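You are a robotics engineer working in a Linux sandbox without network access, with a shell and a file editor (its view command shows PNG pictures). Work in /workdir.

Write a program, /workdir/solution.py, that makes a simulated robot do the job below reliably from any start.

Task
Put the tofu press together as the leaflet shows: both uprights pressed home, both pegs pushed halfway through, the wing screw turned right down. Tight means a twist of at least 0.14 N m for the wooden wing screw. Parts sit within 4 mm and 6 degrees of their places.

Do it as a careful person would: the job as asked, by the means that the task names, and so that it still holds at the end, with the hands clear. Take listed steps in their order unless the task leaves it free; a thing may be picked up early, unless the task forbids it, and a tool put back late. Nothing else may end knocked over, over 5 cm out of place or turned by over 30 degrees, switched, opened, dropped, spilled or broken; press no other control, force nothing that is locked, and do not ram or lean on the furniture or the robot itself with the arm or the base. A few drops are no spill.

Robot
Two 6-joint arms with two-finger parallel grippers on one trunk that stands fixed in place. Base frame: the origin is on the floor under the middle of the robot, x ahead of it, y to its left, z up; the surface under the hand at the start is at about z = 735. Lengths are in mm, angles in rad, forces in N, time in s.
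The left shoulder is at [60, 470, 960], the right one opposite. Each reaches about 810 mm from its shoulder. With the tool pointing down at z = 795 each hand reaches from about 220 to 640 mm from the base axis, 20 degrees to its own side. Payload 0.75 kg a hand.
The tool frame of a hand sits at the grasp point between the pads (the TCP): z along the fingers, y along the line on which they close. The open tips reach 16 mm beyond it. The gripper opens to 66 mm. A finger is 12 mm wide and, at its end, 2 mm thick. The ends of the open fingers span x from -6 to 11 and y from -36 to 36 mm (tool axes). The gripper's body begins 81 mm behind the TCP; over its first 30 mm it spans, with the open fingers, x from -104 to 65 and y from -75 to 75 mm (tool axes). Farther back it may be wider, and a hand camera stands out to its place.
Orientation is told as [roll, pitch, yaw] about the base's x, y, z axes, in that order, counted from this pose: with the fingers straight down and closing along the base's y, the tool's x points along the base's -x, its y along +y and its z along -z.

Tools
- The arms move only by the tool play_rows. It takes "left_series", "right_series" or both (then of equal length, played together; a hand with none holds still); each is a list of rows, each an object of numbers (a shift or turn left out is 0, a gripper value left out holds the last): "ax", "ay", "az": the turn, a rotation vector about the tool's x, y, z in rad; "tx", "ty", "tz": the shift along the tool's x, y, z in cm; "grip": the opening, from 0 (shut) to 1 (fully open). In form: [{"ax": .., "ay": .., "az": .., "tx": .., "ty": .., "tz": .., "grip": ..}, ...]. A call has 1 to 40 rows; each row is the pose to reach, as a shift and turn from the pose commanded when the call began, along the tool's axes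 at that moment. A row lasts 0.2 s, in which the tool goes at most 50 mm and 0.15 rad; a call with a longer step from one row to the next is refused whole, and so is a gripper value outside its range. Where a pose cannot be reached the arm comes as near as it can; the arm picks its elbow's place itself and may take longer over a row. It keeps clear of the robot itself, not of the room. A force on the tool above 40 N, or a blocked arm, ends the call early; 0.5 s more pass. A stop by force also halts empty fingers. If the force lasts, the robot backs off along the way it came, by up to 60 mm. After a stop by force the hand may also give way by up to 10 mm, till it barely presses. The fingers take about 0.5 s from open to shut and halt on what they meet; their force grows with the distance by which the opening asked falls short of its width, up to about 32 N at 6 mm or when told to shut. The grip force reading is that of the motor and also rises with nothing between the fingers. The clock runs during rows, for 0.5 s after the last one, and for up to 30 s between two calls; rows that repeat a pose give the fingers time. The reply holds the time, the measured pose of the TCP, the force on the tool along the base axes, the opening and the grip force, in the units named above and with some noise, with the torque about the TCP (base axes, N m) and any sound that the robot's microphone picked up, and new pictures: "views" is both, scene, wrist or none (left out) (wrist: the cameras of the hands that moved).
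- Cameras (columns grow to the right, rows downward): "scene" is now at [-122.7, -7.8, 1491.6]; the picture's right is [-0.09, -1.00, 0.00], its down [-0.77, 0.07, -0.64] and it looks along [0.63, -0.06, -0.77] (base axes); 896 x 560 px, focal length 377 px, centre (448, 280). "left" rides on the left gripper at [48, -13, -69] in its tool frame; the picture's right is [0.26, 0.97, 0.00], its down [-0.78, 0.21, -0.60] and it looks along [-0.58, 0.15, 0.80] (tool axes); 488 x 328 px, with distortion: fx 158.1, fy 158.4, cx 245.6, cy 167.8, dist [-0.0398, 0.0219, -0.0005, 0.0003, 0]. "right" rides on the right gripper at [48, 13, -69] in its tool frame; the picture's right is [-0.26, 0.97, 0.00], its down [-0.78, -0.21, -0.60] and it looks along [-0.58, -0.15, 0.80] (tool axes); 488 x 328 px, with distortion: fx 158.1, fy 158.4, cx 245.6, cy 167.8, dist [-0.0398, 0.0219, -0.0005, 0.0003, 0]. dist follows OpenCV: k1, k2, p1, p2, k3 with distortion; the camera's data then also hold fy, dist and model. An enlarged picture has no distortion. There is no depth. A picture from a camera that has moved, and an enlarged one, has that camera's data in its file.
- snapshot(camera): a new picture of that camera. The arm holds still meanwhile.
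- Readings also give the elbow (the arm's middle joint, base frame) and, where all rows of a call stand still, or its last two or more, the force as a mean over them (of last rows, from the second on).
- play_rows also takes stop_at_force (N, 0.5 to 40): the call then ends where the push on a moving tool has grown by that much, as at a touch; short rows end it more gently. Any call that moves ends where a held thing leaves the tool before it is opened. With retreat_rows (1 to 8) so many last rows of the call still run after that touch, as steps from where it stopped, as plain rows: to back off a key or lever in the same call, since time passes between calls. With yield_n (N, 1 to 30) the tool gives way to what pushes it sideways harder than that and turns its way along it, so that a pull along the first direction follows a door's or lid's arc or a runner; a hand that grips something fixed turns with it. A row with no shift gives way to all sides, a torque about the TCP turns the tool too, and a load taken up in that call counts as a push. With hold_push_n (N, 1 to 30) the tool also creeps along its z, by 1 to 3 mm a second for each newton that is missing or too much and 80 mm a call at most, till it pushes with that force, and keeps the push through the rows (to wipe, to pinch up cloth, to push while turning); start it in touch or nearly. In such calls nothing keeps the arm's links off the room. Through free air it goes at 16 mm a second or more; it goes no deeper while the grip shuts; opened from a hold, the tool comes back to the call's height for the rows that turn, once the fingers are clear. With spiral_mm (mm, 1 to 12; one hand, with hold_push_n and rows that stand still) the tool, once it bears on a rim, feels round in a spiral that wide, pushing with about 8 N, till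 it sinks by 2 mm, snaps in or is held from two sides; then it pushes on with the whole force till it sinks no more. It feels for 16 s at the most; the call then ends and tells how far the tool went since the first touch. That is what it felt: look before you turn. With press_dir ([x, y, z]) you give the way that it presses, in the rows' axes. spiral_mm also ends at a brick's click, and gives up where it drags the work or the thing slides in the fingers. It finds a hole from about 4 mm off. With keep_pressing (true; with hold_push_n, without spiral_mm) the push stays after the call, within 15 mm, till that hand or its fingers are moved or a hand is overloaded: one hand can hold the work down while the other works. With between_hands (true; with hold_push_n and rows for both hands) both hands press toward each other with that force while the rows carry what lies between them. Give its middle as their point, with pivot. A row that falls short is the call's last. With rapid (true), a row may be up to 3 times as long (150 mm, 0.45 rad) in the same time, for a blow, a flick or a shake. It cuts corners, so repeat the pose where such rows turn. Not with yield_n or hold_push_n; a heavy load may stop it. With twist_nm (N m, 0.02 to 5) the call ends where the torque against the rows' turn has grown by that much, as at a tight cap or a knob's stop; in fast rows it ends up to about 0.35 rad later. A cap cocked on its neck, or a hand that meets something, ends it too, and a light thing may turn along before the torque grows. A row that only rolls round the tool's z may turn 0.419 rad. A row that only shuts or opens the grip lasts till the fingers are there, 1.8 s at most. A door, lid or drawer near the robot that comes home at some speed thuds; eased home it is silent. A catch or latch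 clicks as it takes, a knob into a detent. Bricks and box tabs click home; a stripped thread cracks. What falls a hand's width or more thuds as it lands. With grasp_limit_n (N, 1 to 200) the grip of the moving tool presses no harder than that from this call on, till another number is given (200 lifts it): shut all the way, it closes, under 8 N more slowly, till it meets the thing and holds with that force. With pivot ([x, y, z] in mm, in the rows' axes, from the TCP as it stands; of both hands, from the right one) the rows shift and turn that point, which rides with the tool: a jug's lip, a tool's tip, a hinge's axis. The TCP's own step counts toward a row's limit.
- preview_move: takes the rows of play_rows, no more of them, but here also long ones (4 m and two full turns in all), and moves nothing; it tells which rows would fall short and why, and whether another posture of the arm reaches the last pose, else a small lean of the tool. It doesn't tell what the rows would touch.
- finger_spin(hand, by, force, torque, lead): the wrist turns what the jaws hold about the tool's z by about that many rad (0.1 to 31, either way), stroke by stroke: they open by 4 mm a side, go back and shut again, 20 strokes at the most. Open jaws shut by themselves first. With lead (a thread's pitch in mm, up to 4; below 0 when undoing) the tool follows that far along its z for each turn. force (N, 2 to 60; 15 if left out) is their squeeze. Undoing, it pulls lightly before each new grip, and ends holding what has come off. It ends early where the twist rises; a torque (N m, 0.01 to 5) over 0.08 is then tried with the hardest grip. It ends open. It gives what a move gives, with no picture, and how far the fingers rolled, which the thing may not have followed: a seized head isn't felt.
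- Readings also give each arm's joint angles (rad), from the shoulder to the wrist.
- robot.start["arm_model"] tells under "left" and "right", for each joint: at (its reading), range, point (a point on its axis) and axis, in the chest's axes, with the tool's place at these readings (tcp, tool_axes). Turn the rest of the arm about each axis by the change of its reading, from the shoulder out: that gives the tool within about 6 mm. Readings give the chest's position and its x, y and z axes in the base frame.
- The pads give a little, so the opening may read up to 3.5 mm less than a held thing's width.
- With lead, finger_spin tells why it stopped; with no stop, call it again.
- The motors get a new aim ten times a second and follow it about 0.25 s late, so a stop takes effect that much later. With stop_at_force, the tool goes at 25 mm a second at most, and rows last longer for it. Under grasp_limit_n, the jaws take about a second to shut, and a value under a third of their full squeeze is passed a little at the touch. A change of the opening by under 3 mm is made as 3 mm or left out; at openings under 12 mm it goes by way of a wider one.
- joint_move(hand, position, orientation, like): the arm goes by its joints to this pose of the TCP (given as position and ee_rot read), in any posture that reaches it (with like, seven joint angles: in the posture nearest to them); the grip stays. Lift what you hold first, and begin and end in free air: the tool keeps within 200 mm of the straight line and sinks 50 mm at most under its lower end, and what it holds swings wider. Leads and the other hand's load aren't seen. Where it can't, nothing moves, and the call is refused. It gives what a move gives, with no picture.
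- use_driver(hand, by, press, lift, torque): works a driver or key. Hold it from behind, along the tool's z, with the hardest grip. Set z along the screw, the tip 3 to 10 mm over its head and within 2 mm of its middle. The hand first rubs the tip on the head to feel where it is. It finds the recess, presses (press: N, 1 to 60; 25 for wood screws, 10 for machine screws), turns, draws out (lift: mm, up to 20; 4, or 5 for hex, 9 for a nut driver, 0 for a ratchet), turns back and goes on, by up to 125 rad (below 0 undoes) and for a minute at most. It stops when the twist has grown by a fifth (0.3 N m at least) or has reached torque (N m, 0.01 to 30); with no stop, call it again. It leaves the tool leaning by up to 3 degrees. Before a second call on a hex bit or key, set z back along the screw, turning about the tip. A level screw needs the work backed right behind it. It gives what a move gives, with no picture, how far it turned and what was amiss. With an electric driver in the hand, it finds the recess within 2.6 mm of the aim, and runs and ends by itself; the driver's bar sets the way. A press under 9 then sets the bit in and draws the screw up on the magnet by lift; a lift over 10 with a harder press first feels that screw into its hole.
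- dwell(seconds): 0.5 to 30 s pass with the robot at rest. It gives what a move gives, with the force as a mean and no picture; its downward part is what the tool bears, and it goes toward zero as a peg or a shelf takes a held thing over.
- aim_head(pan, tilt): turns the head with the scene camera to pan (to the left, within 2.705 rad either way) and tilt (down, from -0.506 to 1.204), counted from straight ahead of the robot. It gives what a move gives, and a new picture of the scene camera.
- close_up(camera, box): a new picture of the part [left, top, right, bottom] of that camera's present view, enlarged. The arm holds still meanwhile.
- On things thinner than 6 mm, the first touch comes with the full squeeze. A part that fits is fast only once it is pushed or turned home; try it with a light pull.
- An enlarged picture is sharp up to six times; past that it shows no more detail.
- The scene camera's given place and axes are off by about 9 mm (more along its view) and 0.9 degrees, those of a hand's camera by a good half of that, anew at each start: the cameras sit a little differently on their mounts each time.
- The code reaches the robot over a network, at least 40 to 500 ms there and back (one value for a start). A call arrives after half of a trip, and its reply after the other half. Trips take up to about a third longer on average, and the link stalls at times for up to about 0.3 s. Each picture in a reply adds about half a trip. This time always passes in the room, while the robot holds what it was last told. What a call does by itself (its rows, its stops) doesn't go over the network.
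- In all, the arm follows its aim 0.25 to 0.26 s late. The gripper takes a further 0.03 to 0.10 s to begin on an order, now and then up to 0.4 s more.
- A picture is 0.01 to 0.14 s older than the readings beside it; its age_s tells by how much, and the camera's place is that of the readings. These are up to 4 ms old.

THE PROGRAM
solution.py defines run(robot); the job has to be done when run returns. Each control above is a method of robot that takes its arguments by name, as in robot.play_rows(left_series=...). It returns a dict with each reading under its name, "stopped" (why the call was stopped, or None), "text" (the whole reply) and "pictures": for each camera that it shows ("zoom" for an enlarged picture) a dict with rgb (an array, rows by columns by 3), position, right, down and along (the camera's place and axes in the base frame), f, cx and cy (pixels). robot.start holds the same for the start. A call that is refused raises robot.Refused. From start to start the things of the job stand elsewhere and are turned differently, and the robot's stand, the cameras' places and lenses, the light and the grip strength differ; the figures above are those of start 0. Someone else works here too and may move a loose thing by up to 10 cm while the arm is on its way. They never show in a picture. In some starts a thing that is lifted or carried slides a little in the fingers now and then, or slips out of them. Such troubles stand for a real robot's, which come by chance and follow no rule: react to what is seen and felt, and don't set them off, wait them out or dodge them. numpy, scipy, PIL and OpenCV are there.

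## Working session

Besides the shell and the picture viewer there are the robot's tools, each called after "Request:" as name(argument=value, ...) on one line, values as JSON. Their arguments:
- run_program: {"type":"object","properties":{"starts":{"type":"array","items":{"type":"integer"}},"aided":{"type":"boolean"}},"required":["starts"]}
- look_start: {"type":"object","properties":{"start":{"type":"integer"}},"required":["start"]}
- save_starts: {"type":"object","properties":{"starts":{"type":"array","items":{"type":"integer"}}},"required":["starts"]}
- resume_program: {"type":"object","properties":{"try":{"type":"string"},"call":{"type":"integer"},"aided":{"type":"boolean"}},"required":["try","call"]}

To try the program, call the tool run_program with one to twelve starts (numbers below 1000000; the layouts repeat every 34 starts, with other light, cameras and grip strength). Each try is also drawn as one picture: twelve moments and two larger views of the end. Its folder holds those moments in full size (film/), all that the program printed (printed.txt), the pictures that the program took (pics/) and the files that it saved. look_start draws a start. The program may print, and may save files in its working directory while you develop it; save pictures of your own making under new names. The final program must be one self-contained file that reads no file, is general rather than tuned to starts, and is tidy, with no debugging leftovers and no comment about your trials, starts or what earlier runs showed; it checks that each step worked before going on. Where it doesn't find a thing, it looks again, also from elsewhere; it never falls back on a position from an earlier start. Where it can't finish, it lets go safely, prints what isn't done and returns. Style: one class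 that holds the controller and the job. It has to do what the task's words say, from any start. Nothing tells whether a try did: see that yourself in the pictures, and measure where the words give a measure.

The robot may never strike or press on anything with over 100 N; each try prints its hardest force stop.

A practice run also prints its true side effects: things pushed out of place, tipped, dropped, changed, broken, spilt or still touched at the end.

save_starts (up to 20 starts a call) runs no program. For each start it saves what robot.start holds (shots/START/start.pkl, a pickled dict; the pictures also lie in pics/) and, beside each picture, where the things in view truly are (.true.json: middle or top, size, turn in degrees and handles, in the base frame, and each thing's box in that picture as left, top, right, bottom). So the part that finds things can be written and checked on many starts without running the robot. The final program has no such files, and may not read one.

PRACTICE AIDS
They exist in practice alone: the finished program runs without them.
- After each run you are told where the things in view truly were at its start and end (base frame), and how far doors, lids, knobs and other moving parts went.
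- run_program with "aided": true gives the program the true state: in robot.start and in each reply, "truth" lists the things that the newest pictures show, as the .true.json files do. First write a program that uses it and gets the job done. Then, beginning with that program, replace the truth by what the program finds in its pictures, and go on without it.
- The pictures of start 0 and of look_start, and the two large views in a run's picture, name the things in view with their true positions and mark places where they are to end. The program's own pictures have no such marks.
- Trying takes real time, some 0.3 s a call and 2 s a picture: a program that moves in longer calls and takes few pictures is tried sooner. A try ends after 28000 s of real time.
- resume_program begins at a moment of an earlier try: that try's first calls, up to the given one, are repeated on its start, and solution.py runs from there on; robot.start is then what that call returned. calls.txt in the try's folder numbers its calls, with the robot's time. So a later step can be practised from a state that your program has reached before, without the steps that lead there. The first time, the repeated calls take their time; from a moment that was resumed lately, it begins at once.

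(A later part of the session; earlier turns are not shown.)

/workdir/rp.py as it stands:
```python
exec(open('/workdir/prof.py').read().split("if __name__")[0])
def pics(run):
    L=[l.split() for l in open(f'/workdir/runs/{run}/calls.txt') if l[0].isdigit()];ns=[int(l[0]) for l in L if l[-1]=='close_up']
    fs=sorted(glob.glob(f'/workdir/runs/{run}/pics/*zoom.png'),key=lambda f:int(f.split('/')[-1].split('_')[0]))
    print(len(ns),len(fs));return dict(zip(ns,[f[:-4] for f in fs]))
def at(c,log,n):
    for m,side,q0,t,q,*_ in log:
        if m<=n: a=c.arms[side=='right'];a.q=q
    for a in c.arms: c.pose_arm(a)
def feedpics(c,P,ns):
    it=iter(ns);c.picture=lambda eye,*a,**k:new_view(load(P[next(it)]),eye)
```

Request:
run_program(starts=[255,247,259,261])

```text
start 255: the program ran to its end; ended at 1450 s after 813 calls; force stops 0; side effects: none; picture: runs/043_start255/film.png
truly, at the start (base frame, mm): long mould side middle [575.0, 270.0, 780.0], turned -90.0 degrees; short mould side middle [460.0, 270.0, 777.0], turned -90.0 degrees; locking peg middle [335.0, -230.0, 761.0], turned -90.0 degrees; long mould side middle [520.0, 270.0, 780.0], turned -90.0 degrees; short mould side middle [405.0, 270.0, 777.0], turned -90.0 degrees; locking peg middle [335.0, -285.0, 761.0], turned -90.0 degrees; pressing plate middle [449.0, -282.0, 766.0], turned -99.0 degrees; pressure block middle [380.0, -479.0, 775.0], turned 133.0 degrees; press beam middle [572.0, -344.0, 759.0], turned -100.0 degrees; press upright middle [281.0, 370.0, 760.0], turned 128.0 degrees; press upright middle [244.0, 234.0, 751.0], turned 178.0 degrees; wooden wing screw middle [313.0, -499.0, 749.0], turned 92.0 degrees; tofu press board middle [440.0,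 -30.0, 753.0], turned -90.0 degrees; tofu press base middle [490.0, -30.0, 759.0], turned -90.0 degrees; tea cloth middle [713.0, 405.0, 754.0], its own corners [[748.0, 460.0, 736.0], [735.0, 341.0, 736.0], [698.0, 419.0, 776.0], [701.0, 518.0, 736.0]], 24% lying open; four-bamboo tile middle [380.0, 660.0, 740.0], turned -1.0 degrees
truly, at the end (base frame, mm): long mould side middle [440.0, -30.0, 798.0], turned -90.0 degrees; short mould side middle [490.0, 35.0, 801.0], turned 1.0 degrees; locking peg middle [489.0, 78.0, 876.0], turned 90.0 degrees; long mould side middle [540.0, -29.0, 798.0], turned -90.0 degrees; short mould side middle [490.0, -95.0, 801.0], turned -180.0 degrees; locking peg middle [489.0, -139.0, 876.0], turned -90.0 degrees; pressing plate middle [490.0, -29.0, 790.0], turned -90.0 degrees; pressure block middle [489.0, -30.0, 809.0], turned -100.0 degrees; press beam middle [490.0, -29.0, 859.0], turned -90.0 degrees; press upright middle [490.0, 78.0, 824.0], turned 90.0 degrees; press upright middle [490.0, -138.0, 824.0], turned 90.0 degrees; wooden wing screw middle [490.0, -29.0, 873.0], turned 105.0 degrees; five-dot tile middle [289.0, 660.0, 740.0], turned 0.0 degrees; one-bamboo tile middle [319.0, 660.0, 740.0], turned 0.0 degrees; six-dot tile middle [258.0, 660.0, 740.0], turned -1.0 degrees; four-dot tile middle [350.0, 660.0, 740.0], turned -1.0 degrees
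t 0.9 head 47 base -0.3 Tz -0.05 gap 53.0
  look 788 all 0.88 base 0.91 0.1/0.0 | tool 0.5/0.0 | wing screw 0.1/0.5 0.86
  stroke 789 8 halted False out 0.7 head 39 base -0.3 Tz 0.09 gap 53.0
  look 791 all 0.88 base 0.93 0.1/0.0 | tool 0.5/0.1 | wing screw 0.0/0.4 0.88
  stroke 792 8 halted False out 0.7 head 31 base -0.3 Tz 0.22 gap 53.0
  look 794 all 0.87 base 0.95 0.0/0.1 | tool 0.3/0.1 | wing screw 0.1/0.6 0.83
  stroke 795 8 halted False out 0.6 head 23 base -0.3 Tz 0.31 gap 53.0
  look 797 all 0.87 base 0.95 0.0/0.0 | tool 0.1/0.1 | wing screw 0.1/0.2 0.81
  stroke 798 6 halted False out 0.4 head 17 base -0.4 Tz 0.37 gap 53.0
  look 800 all 0.86 base 0.96 0.0/0.0 | tool 0.2/0.1 | wing screw 0.1/0.2 0.75
  stroke 801 6 halted False out 0.4 head 13 base -0.3 Tz 0.69 gap 53.0
  look 805 all 0.90 base 0.98 0.2/0.0 | tool 0.4/0.1 | wing screw 0.1/0.6 0.95 | beam 0.1/0.1 0.86
 DONE wing screw: out 0.4 lag 0.4 aside 0.0 askew 0.1
== ck 805  t=1437.2 real=2119
## left peg
  look 809 all 0.90 base 0.97 0.2/0.0 | peg 0.6/0.6 0.98
  look 810 all 0.90 base 0.98 0.1/0.0 | peg 0.0/0.0 0.99 | upright 0.0/0.0 0.94
 DONE left peg: out 0.3 lag 0.4 aside 0.6 askew 0.6
== ck 810  t=1448.1 real=2132
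## right peg
  look 811 all 0.91 base 0.98 0.1/0.0 | peg 0.7/0.3 0.98
  look 812 all 0.92 base 0.98 0.0/0.0 | peg 0.0/0.0 0.98 | upright 0.0/0.0 0.94
 DONE right peg: out -0.0 lag -0.0 aside 0.8 askew 0.3
== ck 812  t=1448.1 real=2135
  look 813 all 0.95 base 0.96 0.0/0.0 | long side 0.0/0.0 0.00 | long side 0.1/0.1 0.98 | short side 0.2/0.5 0.88 | short side 0.3/0.2 0.90 | plate 0.1/0.0 0.97 | block 0.1/0.0 0.97 | upright 0.1/0.0 0.95 | upright 0.1/0.1 0.90 | beam 0.8/0.1 0.99 | peg 0.1/0.0 0.98 | peg 0.1/0.1 0.98 | wing screw 0.1/0.1 0.82
The tofu press is put together.
 END far long side: out -0.6 lag -0.5 aside 0.9 askew 0.2
 END near long side: out -1.0 lag -0.8 aside 1.2 askew 0.2
 END left short side: out -0.6 lag -0.6 aside 0.2 askew 0.5
 END right short side: out -0.8 lag -0.7 aside 0.3 askew 0.1
 END plate: out -0.7 lag -0.5 aside 1.5 askew 0.4
 END block: out -0.1 lag 0.2 aside 2.1 askew 0.9
 END left upright: out -0.2 lag -0.1 aside 0.3 askew 0.4
 END right upright: out -0.4 lag -0.3 aside 0.3 askew 0.9
 END beam: out -0.2 lag 0.3 aside 0.7 askew 0.7
 END left peg: out 0.4 lag 0.4 aside 0.6 askew 0.6
 END right peg: out 0.1 lag 0.1 aside 0.8 askew 0.3
 END wing screw: out 0.4 lag 0.4 aside 0.7 askew 0.1
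base [483.2 -27.9 771.4] -0.4 t=1448.1 calls 813 real=2137

start 247: the program ran to its end; ended at 1723 s after 874 calls; force stops 0; side effects: none; picture: runs/043_start247/film.png
truly, at the start (base frame, mm): long mould side middle [575.0, 270.0, 780.0], turned -90.0 degrees; short mould side middle [460.0, 270.0, 777.0], turned -90.0 degrees; locking peg middle [335.0, -230.0, 761.0], turned -90.0 degrees; long mould side middle [520.0, 270.0, 780.0], turned -90.0 degrees; short mould side middle [405.0, 270.0, 777.0], turned -90.0 degrees; locking peg middle [335.0, -285.0, 761.0], turned -90.0 degrees; pressing plate middle [468.0, -282.0, 766.0], turned 115.0 degrees; pressure block middle [460.0, -405.0, 775.0], turned -90.0 degrees; press beam middle [568.0, -335.0, 759.0], turned -90.0 degrees; press upright middle [307.0, 409.0, 760.0], turned 168.0 degrees; press upright middle [328.0, 195.0, 760.0], turned -173.0 degrees; wooden wing screw middle [380.0, -438.0, 762.0], turned 102.0 degrees; tofu press board middle [440.0, -30.0, 753.0], turned -90.0 degrees; tofu press base middle [490.0, -30.0, 759.0], turned -90.0 degrees; tofu press leaflet middle [729.0, -34.0, 868.0], turned -88.0 degrees
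truly, at the end (base frame, mm): long mould side middle [440.0, -30.0, 798.0], turned -90.0 degrees; short mould side middle [491.0, -96.0, 801.0], turned -180.0 degrees; locking peg middle [492.0, 78.0, 876.0], turned 90.0 degrees; long mould side middle [541.0, -30.0, 798.0], turned -90.0 degrees; short mould side middle [491.0, 36.0, 801.0], turned 0.0 degrees; locking peg middle [491.0, -138.0, 876.0], turned -90.0 degrees; pressing plate middle [492.0, -28.0, 790.0], turned 90.0 degrees; pressure block middle [492.0, -29.0, 809.0], turned 172.0 degrees; press beam middle [491.0, -30.0, 859.0], turned -90.0 degrees; press upright middle [491.0, 78.0, 824.0], turned 90.0 degrees; press upright middle [491.0, -138.0, 824.0], turned 90.0 degrees; wooden wing screw middle [491.0, -30.0, 873.0], turned 104.0 degrees; five-dot tile middle [289.0, 660.0, 740.0], turned 0.0 degrees; one-bamboo tile middle [319.0, 660.0, 740.0], turned 0.0 degrees; six-dot tile middle [258.0, 660.0, 740.0], turned -1.0 degrees; four-dot tile middle [350.0, 660.0, 740.0], turned -1.0 degrees
-0.7 Tz 0.32 gap 52.9
  look 840 all 0.78 base 0.96 0.2/0.0 | tool 0.5/0.2 | wing screw 0.1/0.8 0.82
  stroke 841 6 halted False out 0.8 head 14 base -0.7 Tz 0.35 gap 52.9
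  look 843 all 0.79 base 0.96 0.1/0.0 | tool 0.3/0.1 | wing screw 0.1/0.8 0.87
  stroke 844 6 halted False out 0.8 head 10 base -0.7 Tz 0.81 gap 52.9
  look 848 all 0.82 base 0.96 0.2/0.1 | tool 0.3/0.1 | wing screw 0.1/3.4 0.97 | beam 0.2/0.1 0.83
 DONE wing screw: out 0.8 lag 0.8 aside 0.1 askew 0.1
== ck 848  t=1668.9 real=2376
## left peg
  look 852 all 0.83 base 0.96 0.1/0.0 | peg 2.8/1.7 0.92
  look 853 all 0.83 base 0.93 0.0/0.0 | peg 0.1/0.0 0.93 | upright 0.1/0.0 0.89
 PUSH left peg: out 3.0 lag 3.2 aside 0.7 askew 1.7
  look 856 all 0.78 base 0.89 0.1/0.0 | tool 0.9/0.4 | peg 0.3/0.2 0.96
  look 859 all 0.78 base 0.92 0.0/0.0 | tool 0.1/0.2 | peg 0.1/0.0 0.96
  settle 862 x3 True tol 1.0 miss 0.9
  grasp 863 left w8.0 gap 7.3 F26.8 tilt 18
 held left peg: out -0.5 lag -0.5 aside 0.3 askew 0.3
  look 870 all 0.83 base 0.94 0.0/0.0 | peg 0.6/0.0 0.94
  look 871 all 0.83 base 0.90 0.0/0.0 | peg 0.0/0.0 0.94 | upright 0.1/0.1 0.93
 DONE left peg: out -1.1 lag -1.1 aside 0.6 askew 0.1
== ck 871  t=1719.2 real=2432
## right peg
  look 872 all 0.81 base 0.96 0.1/0.0 | peg 0.6/0.8 0.96
  look 873 all 0.82 base 0.95 0.0/0.0 | peg 0.1/0.0 0.96 | upright 0.1/0.1 0.91
 DONE right peg: out -0.4 lag -0.3 aside 0.8 askew 0.7
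== ck 873  t=1719.2 real=2437
  look 874 all 0.94 base 0.95 0.0/0.0 | long side 0.0/0.0 0.00 | long side 0.3/0.2 0.95 | short side 0.4/0.5 0.88 | short side 0.5/0.3 0.85 | plate 0.6/0.2 0.92 | block 0.1/0.0 0.95 | upright 0.1/0.1 0.95 | upright 0.1/0.1 0.94 | beam 0.5/0.4 0.98 | peg 0.3/0.2 0.96 | peg 0.1/0.2 0.97 | wing screw 0.2/0.2 0.87
The tofu press is put together.
 END far long side: out -0.8 lag -0.4 aside 0.6 askew 0.5
 END near long side: out -1.1 lag -0.8 aside 0.7 askew 0.3
 END left short side: out -1.1 lag -0.6 aside 0.7 askew 0.7
 END right short side: out -0.3 lag 0.3 aside 0.4 askew 0.8
 END plate: out -0.7 lag 0.5 aside 1.1 askew 1.2
 END block: out 0.1 lag 0.5 aside 0.7 askew 1.2
 END left upright: out -0.5 lag -0.5 aside 0.7 askew 0.2
 END right upright: out 0.2 lag 0.3 aside 0.2 askew 0.9
 END beam: out -0.2 lag 0.3 aside 0.6 askew 0.4
 END left peg: out -1.4 lag -1.4 aside 0.7 askew 0.2
 END right peg: out -0.4 lag -0.4 aside 0.8 askew 0.6
 END wing screw: out 0.7 lag 0.7 aside 0.4 askew 0.3
base [503.2 -44.6 771.2] -0.8 t=1719.2 calls 874 real=2439

start 259: the program ran to its end; ended at 1411 s after 788 calls; force stops 0; side effects: none; picture: runs/043_start259/film.png
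truly, at the start (base frame, mm): long mould side middle [525.0, 370.0, 780.0], turned -90.0 degrees; short mould side middle [410.0, 370.0, 777.0], turned -90.0 degrees; locking peg middle [285.0, -130.0, 761.0], turned -90.0 degrees; long mould side middle [470.0, 370.0, 780.0], turned -90.0 degrees; short mould side middle [355.0, 370.0, 777.0], turned -90.0 degrees; locking peg middle [285.0, -185.0, 761.0], turned -90.0 degrees; pressing plate middle [405.0, -175.0, 766.0], turned -90.0 degrees; pressure block middle [398.0, -369.0, 775.0], turned 30.0 degrees; press beam middle [513.0, -293.0, 759.0], turned -98.0 degrees; press upright middle [269.0, 536.0, 754.0], turned 89.0 degrees; press upright middle [225.0, 317.0, 760.0], turned 168.0 degrees; wooden wing screw middle [295.0, -361.0, 762.0], turned -111.0 degrees; tofu press board middle [390.0, 70.0, 753.0], turned -90.0 degrees; tofu press base middle [440.0, 70.0, 759.0], turned -90.0 degrees; tofu press leaflet middle [682.0, 75.0, 868.0], turned -90.0 degrees
truly, at the end (base frame, mm): long mould side middle [391.0, 69.0, 798.0], turned -90.0 degrees; short mould side middle [440.0, 4.0, 801.0], turned 0.0 degrees; locking peg middle [442.0, 177.0, 876.0], turned 90.0 degrees; long mould side middle [491.0, 70.0, 798.0], turned -91.0 degrees; short mould side middle [442.0, 134.0, 801.0], turned -180.0 degrees; locking peg middle [441.0, -39.0, 876.0], turned 90.0 degrees; pressing plate middle [439.0, 68.0, 790.0], turned -90.0 degrees; pressure block middle [439.0, 69.0, 809.0], turned 162.0 degrees; press beam middle [441.0, 69.0, 859.0], turned -90.0 degrees; press upright middle [441.0, 177.0, 824.0], turned 90.0 degrees; press upright middle [440.0, -39.0, 824.0], turned 90.0 degrees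; wooden wing screw middle [441.0, 69.0, 873.0], turned -15.0 degrees; four-dot tile middle [300.0, 760.0, 740.0], turned -1.0 degrees; one-bamboo tile middle [270.0, 760.0, 740.0], turned 0.0 degrees; four-bamboo tile middle [331.0, 760.0, 740.0], turned -1.0 degrees; five-dot tile middle [239.0, 760.0, 740.0], turned 0.0 degrees
out 1.0 lag 1.0 aside 0.3 askew 0.1
== ck 746  t=1339.2 real=2007
## left peg
  look 749 all 0.94 base 0.98 0.1/0.0 | peg 2.2/0.4 0.98
  look 750 all 0.95 base 1.00 0.0/0.0 | peg 0.0/0.1 0.97 | upright 0.1/0.0 0.95
 PUSH left peg: out -2.3 lag -2.3 aside 0.7 askew 0.4
  look 754 all 0.95 base 1.00 0.0/0.0 | tool 0.9/0.3 | peg 0.1/0.0 0.98
  look 758 all 0.95 base 1.00 0.0/0.0 | tool 0.3/0.1 | peg 0.0/0.0 0.98
  grasp 760 left w8.0 gap 7.5 F27.4 tilt 10
 held left peg: out -0.7 lag -0.7 aside 0.6 askew 0.1
  look 766 all 0.94 base 0.98 0.0/0.0 | peg 0.1/0.1 0.97
  look 767 all 0.95 base 1.00 0.0/0.0 | peg 0.0/0.1 0.98 | upright 0.1/0.0 0.95
 DONE left peg: out -0.9 lag -0.9 aside 0.6 askew 0.1
== ck 767  t=1375.5 real=2046
## right peg
  look 768 all 0.94 base 0.97 0.1/0.0 | peg 2.5/0.3 0.97
  look 769 all 0.94 base 1.00 0.0/0.0 | peg 0.0/0.1 0.97 | upright 0.1/0.1 0.95
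 PUSH right peg: out -2.1 lag -2.0 aside 0.8 askew 0.3
  look 773 all 0.93 base 0.97 0.0/0.0 | tool 1.3/0.2 | peg 0.1/0.0 0.96
  look 776 all 0.94 base 1.00 0.1/0.0 | tool 0.7/0.1 | peg 0.1/0.0 0.96
  grasp 778 right w8.0 gap 7.5 F27.0 tilt 30
  settle 781 x3 False tol 1.0 miss 1.4
 held right peg: out -0.8 lag -0.8 aside 1.1 askew 0.2
  look 786 all 0.94 base 0.94 0.1/0.0 | peg 0.6/0.3 0.96
  look 787 all 0.94 base 1.00 0.0/0.0 | peg 0.1/0.1 0.97 | upright 0.0/0.1 0.94
 DONE right peg: out -0.8 lag -0.8 aside 0.9 askew 0.3
== ck 787  t=1409.6 real=2083
  look 788 all 0.95 base 0.98 0.0/0.0 | long side 0.0/0.0 0.00 | long side 0.3/0.1 0.96 | short side 0.2/0.2 0.87 | short side 0.5/0.3 0.93 | plate 0.0/0.0 0.99 | block 0.0/0.2 0.97 | upright 0.1/0.0 0.96 | upright 0.0/0.1 0.90 | beam 0.2/0.1 0.99 | peg 0.0/0.1 0.98 | peg 0.1/0.1 0.97 | wing screw 0.1/0.1 0.94
The tofu press is put together.
 END far long side: out -0.4 lag -0.2 aside 0.6 askew 0.5
 END near long side: out -0.6 lag -0.4 aside 0.8 askew 0.4
 END left short side: out -0.7 lag -0.6 aside 0.7 askew 0.7
 END right short side: out -0.5 lag -0.4 aside 0.6 askew 0.5
 END plate: out -0.8 lag -0.7 aside 1.2 askew 0.3
 END block: out -0.2 lag 0.0 aside 0.9 askew 0.6
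 END left upright: out 0.1 lag 0.2 aside 0.0 askew 0.2
 END right upright: out 0.2 lag 0.3 aside 0.7 askew 0.6
 END beam: out 0.3 lag 0.7 aside 0.2 askew 0.8
 END left peg: out -0.9 lag -0.9 aside 0.7 askew 0.2
 END right peg: out -0.7 lag -0.7 aside 1.0 askew 0.2
 END wing screw: out 1.0 lag 1.0 aside 0.4 askew 0.1
base [440.4  75.4 771.1] -0.5 t=1409.6 calls 788 real=2084

start 261: the program ran to its end; ended at 840 s after 452 calls; force stops 0; side effects: none; picture: runs/043_start261/film.png
truly, at the start (base frame, mm): long mould side middle [525.0, 270.0, 780.0], turned -90.0 degrees; short mould side middle [410.0, 270.0, 777.0], turned -90.0 degrees; locking peg middle [285.0, -230.0, 761.0], turned -90.0 degrees; long mould side middle [470.0, 270.0, 780.0], turned -90.0 degrees; short mould side middle [355.0, 270.0, 777.0], turned -90.0 degrees; locking peg middle [285.0, -285.0, 761.0], turned -90.0 degrees; pressing plate middle [404.0, -261.0, 766.0], turned -90.0 degrees; pressure block middle [236.0, -414.0, 775.0], turned -77.0 degrees; press beam middle [518.0, -335.0, 759.0], turned -90.0 degrees; press upright middle [240.0, 415.0, 760.0], turned 103.0 degrees; press upright middle [205.0, 333.0, 755.0], turned 173.0 degrees; wooden wing screw middle [388.0, -478.0, 762.0], turned -1.0 degrees; tea cloth middle [663.0, 405.0, 754.0], its own corners [[698.0, 460.0, 736.0], [685.0, 341.0, 736.0], [648.0, 419.0, 776.0], [651.0, 518.0, 736.0]], 24% lying open; six-dot tile middle [453.0, 660.0, 740.0], turned 1.0 degrees; one-dot tile middle [422.0, 660.0, 740.0], turned 1.0 degrees; six-dot tile middle [483.0, 660.0, 740.0], turned 1.0 degrees
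truly, at the end (base frame, mm): long mould side middle [390.0, -30.0, 798.0], turned -90.0 degrees; short mould side middle [440.0, -96.0, 801.0], turned -180.0 degrees; locking peg middle [285.0, -230.0, 761.0], turned -90.0 degrees; long mould side middle [490.0, -30.0, 798.0], turned -90.0 degrees; short mould side middle [440.0, 35.0, 801.0], turned -180.0 degrees; locking peg middle [285.0, -285.0, 761.0], turned -90.0 degrees; pressing plate middle [442.0, -27.0, 790.0], turned 90.0 degrees; pressure block middle [441.0, -28.0, 809.0], turned 88.0 degrees; press beam middle [518.0, -335.0, 759.0], turned -90.0 degrees; press upright middle [440.0, 78.0, 824.0], turned 91.0 degrees; press upright middle [205.0, 333.0, 755.0], turned -180.0 degrees; wooden wing screw middle [388.0, -478.0, 762.0], turned -1.0 degrees; four-dot tile middle [300.0, 660.0, 740.0], turned -1.0 degrees; four-bamboo tile middle [330.0, 660.0, 740.0], turned -1.0 degrees; one-bamboo tile middle [269.0, 660.0, 740.0], turned 0.0 degrees; three-dot tile middle [361.0, 660.0, 740.0], turned 1.0 degrees

right upright: no upright is in sight that could be taken
== ck 395 trouble t=716.1 real=1053
  best_match 397 base 0.83
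  find 397 upright NONE
  look 400 all 0.75 base 0.90 0.6/0.2 | tool 0.3/0.1
  find 403 upright [200.2 342.4 753.5] [-0.2  1.  -0.1] 0.91
  plan upright left cost inf way 0.0 direct True w32.0 pad [  0.   0. -38.] tilt 86 (0.4s)
  forget upright
right upright: no upright is in sight that could be taken
== ck 405 trouble t=737.8 real=1081
  best_match 407 base 0.84
  find 407 upright NONE
  look 410 all 0.75 base 0.89 0.6/0.2 | tool 0.3/0.1
  find 413 upright [199.8 342.  753.7] [-0.2  1.  -0.1] 0.91
  plan upright left cost inf way 0.0 direct True w32.0 pad [  0.   0. -38.] tilt 86 (0.3s)
  forget upright
right upright: no upright is in sight that could be taken
== ck 415 trouble t=760.0 real=1112
  best_match 417 base 0.84
  find 417 upright NONE
  look 420 all 0.75 base 0.90 0.5/0.2 | tool 0.3/0.1
  find 423 upright [200.  342.  753.7] [-0.2  1.  -0.1] 0.93
  plan upright left cost inf way 0.0 direct True w32.0 pad [  0.   0. -38.] tilt 86 (0.4s)
  forget upright
right upright: no upright is in sight that could be taken
== ck 425 trouble t=781.2 real=1142
  best_match 427 base 0.84
  find 427 upright NONE
  look 430 all 0.76 base 0.90 0.4/0.2 | tool 0.3/0.1
  find 433 upright [200.3 341.8 753.6] [-0.2  1.  -0.1] 0.92
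  look 438 all 0.80 base 0.77 0.2/0.1 | tool 0.7/0.2
  plan upright left cost inf way 0.0 direct True w32.0 pad [  0.   0. -38.] tilt 86 (0.4s)
  forget upright
right upright: no upright is in sight that could be taken
== ck 442 trouble t=817.5 real=1188
  best_match 444 base 0.84
  find 444 upright NONE
  look 447 all 0.75 base 0.88 0.3/0.3 | tool 0.2/0.1
  find 450 upright [200.1 341.7 753.8] [-0.2  1.  -0.1] 0.93
  plan upright left cost inf way 0.0 direct True w32.0 pad [  0.   0. -38.] tilt 86 (0.3s)
  forget upright
right upright: no upright is in sight that could be taken
the right upright could not be fitted
Not done: right upright, beam, left peg, right peg, wing screw
 END far long side: out -0.8 lag -0.5 aside 0.4 askew 0.4
 END near long side: out -1.0 lag -0.8 aside 0.9 askew 0.2
 END left short side: out -0.8 lag -0.7 aside 0.3 askew 0.7
 END right short side: out -0.6 lag -0.5 aside 0.8 askew 0.5
 END plate: out -0.7 lag -0.0 aside 2.9 askew 0.7
 END block: out -1.5 lag -1.5 aside 0.3 askew 0.1
 END left upright: out -0.3 lag -0.3 aside 0.3 askew 0.9
base [441.2 -19.6 771. ] 0.7 t=840.0 calls 452 real=1219
```

```bash
cd /workdir && grep -nE "^[a-z].*: |STOPPED|LAY|forget|TAMP|PUSH" runs/043_start2{55,47,59}/printed.txt | cut -c1-150; sed -n '1,22p;/## plate/,/## block/p;/## left upright/,/trouble/p' runs/043_start261/printed.txt | cut -c1-170; ls runs/043_start261/looks | tail -22 | tr '\n' ' '; python3 - <<'E'
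import cv2
a=cv2.imread('runs/043_start261/looks/0403.jpg');print(a.shape);cv2.imwrite('m.png',a)
E
```

```text
runs/043_start255/printed.txt:246: PUSH right peg: out 27.3 lag 27.5 aside 1.3 askew 2.7
runs/043_start247/printed.txt:253: PUSH right peg: out 27.0 lag 27.2 aside 1.3 askew 2.7
runs/043_start247/printed.txt:355: PUSH left peg: out 3.0 lag 3.2 aside 0.7 askew 1.7
runs/043_start259/printed.txt:240: PUSH right peg: out 2.2 lag 2.3 aside 0.6 askew 1.4
runs/043_start259/printed.txt:331: PUSH left peg: out -2.3 lag -2.3 aside 0.7 askew 0.4
runs/043_start259/printed.txt:343: PUSH right peg: out -2.1 lag -2.0 aside 0.8 askew 0.3
  find 7 beam [ 522.2 -323.6  759.2] [-0. -0.  1.] 0.95
  find 8 plate [ 407.2 -250.8  766.3] [-0.  0.  1.] 0.95
  find 9 upright [235.8 423.6 759.5] [ 1.  -0.3  0. ] 0.92
  find 10 upright NONE
  find 11 block [ 241.3 -405.9  774.5] [ 0. -0.  1.] 0.84
  find 12 wing screw [ 393.9 -468.4  761.2] [ 0.  -0.8 -0.6] 0.75
  look 17 all 0.88 base 0.87 0.1/0.0 | tool 12.8/8.4
  look 19 all 0.90 base 0.90 0.0/0.0 | tool 0.9/0.3
  look 21 all 0.93 base 0.93 0.1/0.0 | tool 1.2/0.2
  look 28 all 0.85 base 0.84 0.1/0.0 | tool 6.8/4.0
  look 30 all 0.89 base 0.88 0.1/0.0 | tool 1.4/0.3
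  look 32 all 0.89 base 0.88 0.0/0.0 | tool 1.1/0.1
  base [441.  -19.4 771. ] [-1.9 -0.4 -0.   4.9  0.5  3.3] [ 0.4  0.1  0.1 -0.4  1.2 -3.2]
== ck 34 prepared t=87.4 real=126
## far long side
  plan long side left cost 2.2 way 0.0 direct True w10.0 pad [ 0.  0. 21.] tilt 50 (0.1s)
  plan long side left cost 2.3 way 0.0 direct True w10.0 pad [ 0.  0. 21.] tilt 50 (0.1s)
  look 38 all 0.89 base 0.99 0.0/0.0 | tool 1.2/0.4 | long side 1.8/0.2 0.87
  look 41 all 0.89 base 0.99 0.0/0.0 | tool 0.2/0.1 | long side 0.1/0.0 0.85
  grasp 43 left w10.0 gap 9.2 F27.9 tilt 50
  look 46 all 0.91 base 0.94 0.0/0.0 | tool 0.4/0.1 | long side 0.5/0.5 0.88
== ck 46 fetched t=105.0 real=151
## plate
  plan plate right cost 2.0 way 0.0 direct True w21.6 pad [0. 0. 9.] tilt 20 (0.5s)
  look 209 all 0.93 base 0.99 0.1/0.0 | tool 0.4/0.1 | plate 0.3/0.1 0.96
  look 213 all 0.94 base 0.98 0.0/0.0 | tool 0.6/0.1 | plate 0.0/0.1 0.96
  settle 216 x3 True tol 1.0 miss 1.3
  grasp 217 right w21.6 gap 20.8 F28.0 tilt 20
  look 220 all 0.93 base 0.98 0.0/0.0 | tool 0.5/0.1 | plate 0.3/0.4 0.96
== ck 220 fetched t=399.5 real=586
  look 224 all 0.94 base 0.98 0.1/0.0 | tool 1.9/0.2 | plate 1.4/3.5 0.86
  look 228 all 0.93 base 0.98 0.1/0.0 | tool 0.7/0.2 | plate 0.2/0.4 0.83
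  settle 231 x3 True tol 1.0 miss 1.0
  feed 235 62.7/0.7 60.2/0.6 58.3/1.0 55.2/0.6 53.1/0.8 F [-7.  -6.1  2.5]
  look 237 all 0.87 base 0.98 0.5/0.0 | tool 1.1/0.1 | plate 4.0/2.2 0.83
  feed 246 53.4/2.3 42.4/0.9 30.7/0.4 18.3/1.4 7.9/2.0 2.5/1.0 2.2/1.1 2.0/1.5 2.0/1.6 1.5/1.5 F [-10.4  -8.3   6.6]
  look 248 all 0.87 base 0.96 0.6/0.1 | tool 0.5/0.1 | plate 0.7/1.4 0.81
 held plate: out 1.0 lag 2.8 aside 1.7 askew 1.8
  look 252 all 0.88 base 0.96 0.0/0.0 | tool 0.4/0.1 | plate 2.9/0.9 0.94
 DONE plate: out -0.7 lag 0.2 aside 3.3 askew 1.0
== ck 252  t=453.5 real=684
## block
## left upright
  plan upright left cost 1.9 way 0.0 direct True w32.0 pad [  0.   0. -22.] tilt 40 (0.1s)
  look 308 all 0.93 base 0.00 0.0/0.0 | tool 2.0/0.2 | upright 0.2/0.3 0.93
  look 311 all 0.92 base 0.00 0.0/0.0 | tool 0.5/0.1 | upright 0.0/0.2 0.91
  grasp 314 left w32.0 gap 31.0 F27.6 tilt 40
  look 317 all 0.89 base 0.00 0.0/0.0 | tool 0.0/0.0 | upright 11.5/29.4 0.89
== ck 317 fetched t=560.0 real=823
  look 320 all 0.84 base 0.96 0.1/0.0 | tool 1.8/0.3 | upright 2.5/1.6 0.92
  settle 322 x2 False tol 0.5 miss 2.0
  look 324 all 0.85 base 0.94 0.2/0.0 | tool 0.8/0.2 | upright 0.2/0.2 0.94
  settle 328 x4 True tol 0.5 miss 0.9
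  feed 331 21.5/0.4 16.9/0.1 13.0/0.4 9.9/0.1 F [ 1.  -1.1  4.1]
  look 333 all 0.85 base 0.90 0.1/0.1 | tool 0.4/0.1 | upright 0.2/0.2 0.90
  feed 336 9.9/0.3 2.0/0.1 1.1/0.6 1.0/0.7 F [-1.9  2.4  8.8]
  look 338 all 0.85 base 0.93 0.2/0.0 | tool 0.1/0.0 | upright 0.1/0.8 0.92
   SOUND 341 heard: snap
 held left upright: out -0.3 lag -0.3 aside 0.4 askew 0.9
  look 345 all 0.85 base 0.91 0.1/0.1 | tool 0.3/0.1 | upright 0.7/0.2 0.95
 DONE left upright: out -0.3 lag -0.3 aside 0.3 askew 0.9
== ck 345  t=604.7 real=903
## right upright
right upright: no upright is in sight that could be taken
== ck 345 trouble t=604.7 real=903
0380.jpg 0383.jpg 0386.jpg 0391.jpg 0393.jpg 0397.jpg 0400.jpg 0403.jpg 0407.jpg 0410.jpg 0413.jpg 0417.jpg 0420.jpg 0423.jpg 0427.jpg 0430.jpg 0433.jpg 0438.jpg 0440.jpg 0444.jpg 0447.jpg 0450.jpg (327, 976, 3)
```

```bash
cd /workdir; ls; wc -l src/*; cat build.py; cat w34.py; cat w11.py
```

```text
an1.py
an2.py
an3.py
an4.py
an5.py
big.py
build.py
cal_008_start1.pkl
cal_008_start18.pkl
dev.py
e1.py
ed.py
fing.pkl
g1.py
g10.py
g2.py
g3.py
g4.py
g5.py
g6.py
g7.py
g8.py
g9.py
harness.py
k0.py
kin0.py
lg.sh
m.png
mont.py
offfind.py
offplan.py
pics
plot.py
prof.py
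rp.py
runs
screwposes.pkl
screwposes2.pkl
screwposes3.pkl
screwviews.pkl
shots
solution.py
src
start0
tab.py
tab.txt
tab2.py
v.py
w1.py
w10.py
w11.py
w12.py
w13.py
w14.py
w15.py
w16.py
w17.py
w18.py
w19.py
w2.py
w20.py
w21.py
w22.py
w23.py
w24.py
w25.py
w26.py
w27.py
w28.py
w29.py
w3.py
w30.py
w31.py
w32.py
w33.py
w34.py
w35.py
w36.py
w37.py
w38.py
w39.py
w4.py
w40.py
w5.py
w6.py
w7.py
w8.py
w9.py
x1.py
x2.py
x3.py
x4.py
x5.py
x6.py
x7.py
x8.py
x9.py
xdrop.py
xfull.py
      0 src/__pycache__
     81 src/a_math.py
     99 src/b_shape.py
    195 src/c_parts.py
    299 src/d_vision.py
     72 src/e_arm.py
    138 src/f_plan.py
     48 src/g_find.py
    272 src/h_arm.py
    398 src/i_see.py
    229 src/j_plan.py
    405 src/l_job.py
    211 src/m_run.py
   2447 total
import glob,sys
s=''.join(open(f).read() for f in sorted(glob.glob('/workdir/src/[a-j]_*.py'))+sorted(glob.glob('/workdir/src/[l-m]_*.py')))
if len(sys.argv)>1: s+='\n\n'+open('/workdir/harness.py').read()+'\n'+open(sys.argv[1]).read()
open('/workdir/solution.py','w').write(s)
exec(open('/workdir/w11.py').read().split("\nif __name__")[0])
np.set_printoptions(precision=1,suppress=True,linewidth=200)
for n in (34,307,321):
  c=ck(f'039_start221/ck_{n}.pkl')
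  print(n,c.trunk.local[:3,3],[a.error[6:9] for a in c.arms])
  for step in c.steps[6:8]:
    for part in c.parts:
        if part.name=='upright' and not part.step:
            o=c.plan_pick(part,step);print(step.name,world(part)[:3,3],o.arm.side,o.cost,o.way.cost,o.direct)
exec(open('/workdir/rp.py').read())
def after(run,n,count=2):
    P=pics(run);L={int(l.split()[0]):l for l in open(f'/workdir/runs/{run}/calls.txt') if l[0].isdigit()}
    ns=[k for k in sorted(P) if k>n];out=[]
    for k in ns:
        p=load(P[k])
        if p['rgb'].shape[1]==896 and p['f']<1500: out.append((k,p))
        if len(out)==count: break
    return out
if __name__=='__main__':
    ims=[]
    for run,n in (('031_start137',88),('031_start147',90),('031_start137',769)):
        for k,p in after(run,n): print(run,k,p['f']);ims.append(p['rgb'][...,::-1].copy())
    tile([cv2.resize(i,None,fx=.85,fy=.85,interpolation=cv2.INTER_AREA) for i in ims],2)wc: src/__pycache__: Is a directory
```

```bash
cd /workdir; cat src/j_plan*
```

```text
    # ------------------------------------------------------------ planning

    HANDOVER_COST, RELAY_COST = 6.0, 32.0

    def strain(self, arm, tools):
        """How awkward each run of tool poses (last axis but two) is for an arm; inf if beyond it."""
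        tools = np.array(tools)
        tools[..., :3, 3] -= arm.error[6:9]
        q, left = backward(arm, tools)
        q = q - arm.error[:6]
        room = np.minimum(q - arm.limits[:, 0], arm.limits[:, 1] - q).min(-1)
        cost = (22 / np.maximum(left - 3, 1e-3) + 0.12 / np.maximum(room - 0.08, 1e-5)
                + 0.2 / np.maximum(q[..., 4] - 0.15, 1e-5)).max(-1)
        jump = np.abs(q - q[..., :1, :]).max((-1, -2))
        return np.where((cost < 7) & (jump < 0.9), cost + jump, np.inf)

    def run_costs(self, arm, tools, openings, solids, slack=0.0):
        """The cost of each run of tool poses, with the hand's opening at each of them."""
        shape = tools.shape[:-3]
        openings = np.broadcast_to(openings, tools.shape[:-2]).reshape(-1, tools.shape[-3])
        tools = tools.reshape(-1, *tools.shape[-3:])
        costs = self.strain(arm, tools)
        some = np.nonzero(np.isfinite(costs))[0]
        if len(some):
            keys = np.round(np.c_[tools[some, 0, :3].reshape(-1, 12) * 20 + 0.013, openings[some, 0]])
            _, first, back = np.unique(keys.astype(int), axis=0, return_index=True, return_inverse=True)
            room = hand_room(tools[some[first]], openings[some[first]], solids).min(1)[back.ravel()] + slack
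            costs[some] += np.where(room > 0.3, 3 / (np.maximum(room, 0.3) + 0.5) - 0.35, np.inf)
        return costs.reshape(shape)

    def goal(self, step, out=0.0):
        """Where a step's part belongs, going by where its mates truly are, so many mm short of home."""
        home = self.base.local @ step.home
        moves = [carry(world(mate.part) @ inverse(self.base.local @ mate.part.home), self.in_kit(point))
                 - self.in_kit(point) for mate, point in step.mates]
        if len(moves) == 2:
            span = self.in_kit(step.mates[1][1]) - self.in_kit(step.mates[0][1])
            home = nudge(home, np.r_[0, 0, 0, 0, 0, np.cross(span, moves[1] - moves[0])[2] / (span @ span)])
        way = self.base.local[:3, :3] @ step.way
        move = np.mean(moves, 0) if moves else np.zeros(3)
        return shifted(home, move - (move @ way + out) * way)

    def put_costs(self, arm, part, step, grasps, widths, slack=0.0):
        """What it costs to set a part in from each grasp, for each of its like turns and for each
        distance short of home at which it may be let go of."""
        costs, spans = [], widths[:, None, None] + np.array([0, 0, RELEASE, RELEASE])
        solids = self.obstacles(without=[part])
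        for last in step.lasts:
            outs = (step.entry + 22, max(step.entry / 2, last), last, last)
            tools = np.array([self.goal(step, out) for out in outs]) @ (part.kind.twins @ grasps[:, None])[:, :, None]
            tools[:, :, 3] = backed(tools[:, :, 3], 30)
            costs.append(self.run_costs(arm, tools, spans, solids, slack) + 0.3 * (last - step.lasts[0]))
        return np.stack(costs, -1)

    def guard_costs(self, arm, tools, openings):
        """What it costs to come near the robot's body, which it guards by its own readings. That
        counts for more with each grasp that has failed."""
        read = forward(arm, backward(arm, pose(-arm.error[6:9]) @ tools)[0] - arm.error[:6])[0]
        room = hand_room(self.trunk.local @ read, openings, solids_of([self.guard]), 30.0)
        return np.where(room > 7, (6 - 0.2 * room) * (1 + len(self.failures)), np.inf)

    def pick_costs(self, arm, part, way):
        """What it costs to take a part by each grasp; those like one that has failed cost more."""
        kind = part.kind
        at = world(part) @ kind.grasps @ way.lean
        tools = np.stack([at, backed(at, 18), backed(at, 40), pose(30 * Z) @ at], 1)
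        costs = self.run_costs(arm, tools, opening_for(kind, way)[:, None], self.obstacles(without=[part]), way.slack)
        some = np.isfinite(costs)
        costs[some] += self.guard_costs(arm, at[some], opening_for(kind, way)[some])
        for failed in self.failures:
            costs += 2.5 * (np.linalg.norm((at - failed) * [40, 40, 40, 1], axis=(1, 2)) < 28)
        return np.where((kind.widths > 23) | (way.angle == 0), costs + way.cost, np.inf)

    def pair_costs(self, kind, grasp, width, opening, takes):
        """What it costs for the other hand to take each of these grasps while this one holds."""
        ways = np.stack([backed(kind.grasps[takes], d) for d in (0, 20, 45)], 1)
        hands = [frame(grasp, shape=hand_shape(round(span))) for span in (width, opening)]
        hands.append(frame(backed(grasp, 25), shape=hands[1].shape))
        room = hand_room(ways, kind.openings[takes, None], solids_of(hands), 20.0).min(1)
        return np.where(room > 5, 14 / np.maximum(room, 5) - 0.7, np.inf)

    def spread_best(self, kind, costs, count):
        """The cheapest grasps, leaving out those much like a cheaper one."""
        marks = carry_all(kind.grasps, np.array([PAD, (0, 0, -45), (25, 0, 0)])).reshape(len(costs), -1)
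        costs, chosen = costs.copy(), []
        while len(chosen) < count and np.isfinite(costs.min()):
            chosen.append(int(costs.argmin()))
            costs[np.linalg.norm(marks - marks[chosen[-1]], axis=1) < (12 if len(kind.twins) == 2 else 24)] = np.inf
        return np.array(chosen, int)

    def values(self, part, step):
        """For each arm, what it costs to finish the step from each grasp without letting go."""
        kind = part.kind
        return {arm.side: self.put_costs(arm, part, step, kind.grasps, kind.widths).min((1, 2)) + kind.costs
                for arm in self.arms}

    def passes(self, kind, grasp, width, opening, theirs, mine):
        """The other hand's grasps, with what it costs to finish by way of each. Where that hand
        cannot finish, it is to hold the part while this one takes it anew."""
        takes = self.spread_best(kind, theirs, 40)
        costs = self.pair_costs(kind, grasp, width, opening, takes) + theirs[takes] if len(takes) else np.zeros(0)
        if not np.isfinite(costs).any():
            takes, costs = self.spread_best(kind, kind.costs, 150), np.full(150, np.inf)
            costs = costs[:len(takes)]
            for last in self.spread_best(kind, mine, 8):
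                onward = self.pair_costs(kind, kind.grasps[last], kind.widths[last], kind.openings[last], takes)
                costs = np.minimum(costs, onward + mine[last] + self.HANDOVER_COST)
            costs = costs + 0.5 * kind.costs[takes] + self.pair_costs(kind, grasp, width, opening, takes)
        return takes, costs + self.HANDOVER_COST

    def plan_pick(self, part, step):
        """The arm, grasp and manner with which the step costs least in all. At worst the part is taken
        only to be laid down again where it is handier."""
        kind, values, options = part.kind, self.values(part, step), []
        for way in MANNERS:
            if any(o.cost < 10 + way.cost and o.way.cost < way.cost for o in options):
                continue
            for arm in self.arms:
                picks = self.pick_costs(arm, part, way)
                mine, theirs = values[arm.side], values[self.other(arm).side]
                for costs in (picks + mine, picks + 0.5 * kind.costs + self.RELAY_COST):
                    options.append(Record(arm=arm, index=int(costs.argmin()), way=way, cost=costs.min(), direct=True))
                for k in self.spread_best(kind, picks + 0.5 * kind.costs, 24):
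                    start = picks[k] + 0.5 * kind.costs[k]
                    if start + self.HANDOVER_COST + min(theirs.min(), 9 + mine.min()) < min(o.cost for o in options):
                        costs = self.passes(kind, kind.grasps[k], kind.widths[k], kind.openings[k], theirs, mine)[1]
                        options.append(Record(arm=arm, index=k, way=way, cost=start + costs.min(), direct=False))
        return min(options, key=lambda option: option.cost)

    def plan_meeting(self, giver, part, step):
        """The other hand's grasp, and a pose of the part at which both arms are at ease; or None."""
        kind, taker, grasp = part.kind, self.other(giver), inverse(part.local)
        values = self.values(part, step)
        takes, costs = self.passes(kind, grasp, part.width, part.width + RELEASE, values[taker.side], values[giver.side])
        chance = np.random.default_rng(1)
        places = np.tile(np.eye(4), (5000, 1, 1))
        places[:, :3, :3] = Rotation.from_quat(chance.standard_normal((5000, 4))).as_matrix()
        places[:, :3, 3] = chance.uniform((280, -90, SURFACE + 110), (460, 90, SURFACE + 240), (5000, 3))
        gives = np.stack([places @ grasp, backed(places @ grasp, 45)], 1)
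        overhang = np.maximum(self.on_board((-180, 0, 0))[0] - places[:, 0, 3], 0)
        ease = self.strain(giver, gives) + (places[:, 2, 3] - SURFACE - 110) / 80 + overhang / 40
        places, gives, ease = (v[np.isfinite(ease)] for v in (places, gives, ease))
        solids, best = self.obstacles(without=[part]), None
        for k in np.argsort(costs)[:5]:
            if not np.isfinite(costs[k]):
                break
            tools = np.stack([backed(places @ kind.grasps[takes[k]], d) for d in (0, 45, 80)], 1)
            total = costs[k] + 0.6 * (ease + self.strain(taker, tools))
            some = np.argsort(total)[:250]
            room = np.minimum(hand_room(np.concatenate([tools[some], gives[some]], 1), 50.0, solids, 30.0).min(1),
                              clearance(carry_all(places[some], kind.shape.skin), 0, solids).min(1))
            total = np.where(room >= 27, total[some], np.inf)
            if np.isfinite(total.min()) and (best is None or total.min() < best.cost):
                best = Record(cost=total.min(), index=takes[k], place=places[some[total.argmin()]])
        return best

    def plan_touch(self, part, line):
        """An arm, and its pose for any point, with which the shut fingertips can follow a line downward."""
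        axes = Rotation.from_quat(np.random.default_rng(2).standard_normal((9000, 4))).as_matrix()
        leans = np.arccos(-axes[:, 2, 2])
        axes, leans = axes[leans < 65 * DEG], leans[leans < 65 * DEG]
        corners = np.array([(x, y, 16) for x in (-1.3, 8.3) for y in (-2.5, 2.5)]) @ axes.transpose(0, 2, 1)
        tips = corners[np.arange(len(axes)), corners[..., 2].argmin(1)]
        tools = np.tile(np.eye(4), (len(axes), len(line), 1, 1))
        tools[..., :3, :3], tools[..., :3, 3] = axes[:, None], line - tips[:, None]
        solids = self.obstacles(without=[part])
        costs = np.array([self.run_costs(arm, tools, 0.0, solids) + 4 * leans ** 2 for arm in self.arms])
        side, k = np.unravel_index(costs.argmin(), costs.shape)
        if not np.isfinite(costs.min()):
            raise Trouble(f"the top of the {part.name} is out of reach")
        return self.arms[side], lambda point: pose(point - tips[k], axes[k])

    def plan_rest(self, arm, step):
        """A tool pose at which the held part lies on a free spot of the board, as it would by itself if
        the arm can manage that, and from which the step can be done."""
        part, chance, count = arm.held, np.random.default_rng(3), 6000
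        rests, twins = (np.array(turns)[chance.integers(len(turns), size=count), :3, :3]
                        for turns in (part.kind.rests, part.kind.twins))
        tilts = chance.standard_normal((count, 3)) * chance.choice((0, 0, 0.25, 0.7), (count, 1))
        middles = np.array([carry(inverse(self.board.local), world(part)[:3, 3]), (-150, 0, 0)])
        spots = chance.choice(middles, count) + chance.standard_normal((count, 3)) * chance.choice((40, 150), (count, 1))
        places = np.tile(np.eye(4), (count, 1, 1))
        places[:, :3, :3] = turn(chance.uniform(-np.pi, np.pi, (count, 1)) * Z) @ turn(tilts) @ rests @ twins
        places[:, :3, 3] = self.on_board(np.clip(spots, (-165, -390, BOARD_TOP), (60, 390, BOARD_TOP)))
        places[:, 2, 3] += 1.0 - (places[:, 2, :3] @ part.shape.skin.T).min(1)
        tools, solids = places @ inverse(part.local), self.obstacles(without=[part])
        runs = np.stack([tools, backed(tools, 30), pose(40 * Z) @ tools], 1)
        costs = self.run_costs(arm, runs, part.width + RELEASE, solids, 1.0) + 20 * np.linalg.norm(tilts, axis=1)
        some = np.nonzero(np.isfinite(costs))[0]
        if not len(some):
            raise Trouble(f"there is no room to lay the {part.name} down")
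        room = clearance(carry_all(pose(25 * Z) @ places[some], part.shape.skin[::2]), 0, solids, 25.0).min(1)
        costs = costs[some] - room + np.abs(backward(arm, tools[some])[0] - arm.q).sum(1)
        grasp, best = part.local, (np.inf, None)
        for k in np.argsort(costs)[:25]:
            if best[0] > costs[k] + 0.5 * self.RELAY_COST:
                part.local = inverse(arm.tool.local) @ places[some[k]]
                best = min(best, (costs[k] + min(self.plan_pick(part, step).cost, 50), some[k]))
        part.local = grasp
        return tools[best[1]]

    def lay_out_steps(self):
        """The leaflet's steps. Home is the part's pose in kit axes and way the way it goes in. It has
        to pass gates, so many mm short of home, with some play; it may be let go of at any of lasts.
        Before the first gate it is kept clear of its way by so much, to get over an edge."""
        kinds = self.kinds

        def step(name, kind, place, gates, play, axes=None, way=-Z, mates=(), lasts=(0,), clear=0 * Z):
            self.steps.append(Record(name=name, kind=kind, home=pose(place, axes), gates=gates, entry=gates[0],
                                     play=play, way=way, mates=mates, lasts=lasts, clear=clear, part=None,
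                                     begun=False, done=False))
            return self.steps[-1]

        longs = [step(name + " long side", kinds.long, (k * GROOVE_X, 0, 27), [6], 0.5)
                 for name, k in (("far", 1), ("near", -1))]
        sides = (("left", 1), ("right", -1))
        for name, k in sides:
            step(name + " short side", kinds.short, (0, k * NOTCH_Y, 30), [60, 30], 0.5, turn(np.pi * unit(X + Y)),
                 mates=[(side, (side.home[0, 3], k * NOTCH_Y, 45)) for side in longs], lasts=(0, 9, 18))
        plate = step("plate", kinds.plate, (0, 0, 19), [60], 1.0, lasts=(0, 6, 12, 20))
        step("block", kinds.block, (0, 0, 38), [50, 28], 0.8, mates=[(plate, (0, 0, 30))])
        posts = [step(name + " upright", kinds.upright, (0, k * POST_Y, 53), [18], 0.5) for name, k in sides]
        beam = step("beam", kinds.beam, (0, 0, 88), [48], 0.7,
                    mates=[(post, post.home[:3, 3] + 65 * Z) for post in posts])
        for (name, k), post in zip(sides, posts):
            step(name + " peg", kinds.peg, (0, k * POST_Y, 105.1), [52, 29], 0.6, turn(np.pi / 2 * Y), X,
                 [(post, (0, k * POST_Y, 105))], (0, 26), 4 * Z)
        step("wing screw", kinds.screw, (0, 0, 101.2), [34.3], 0.8, mates=[(beam, (0, 0, 100))], lasts=(19,))
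```

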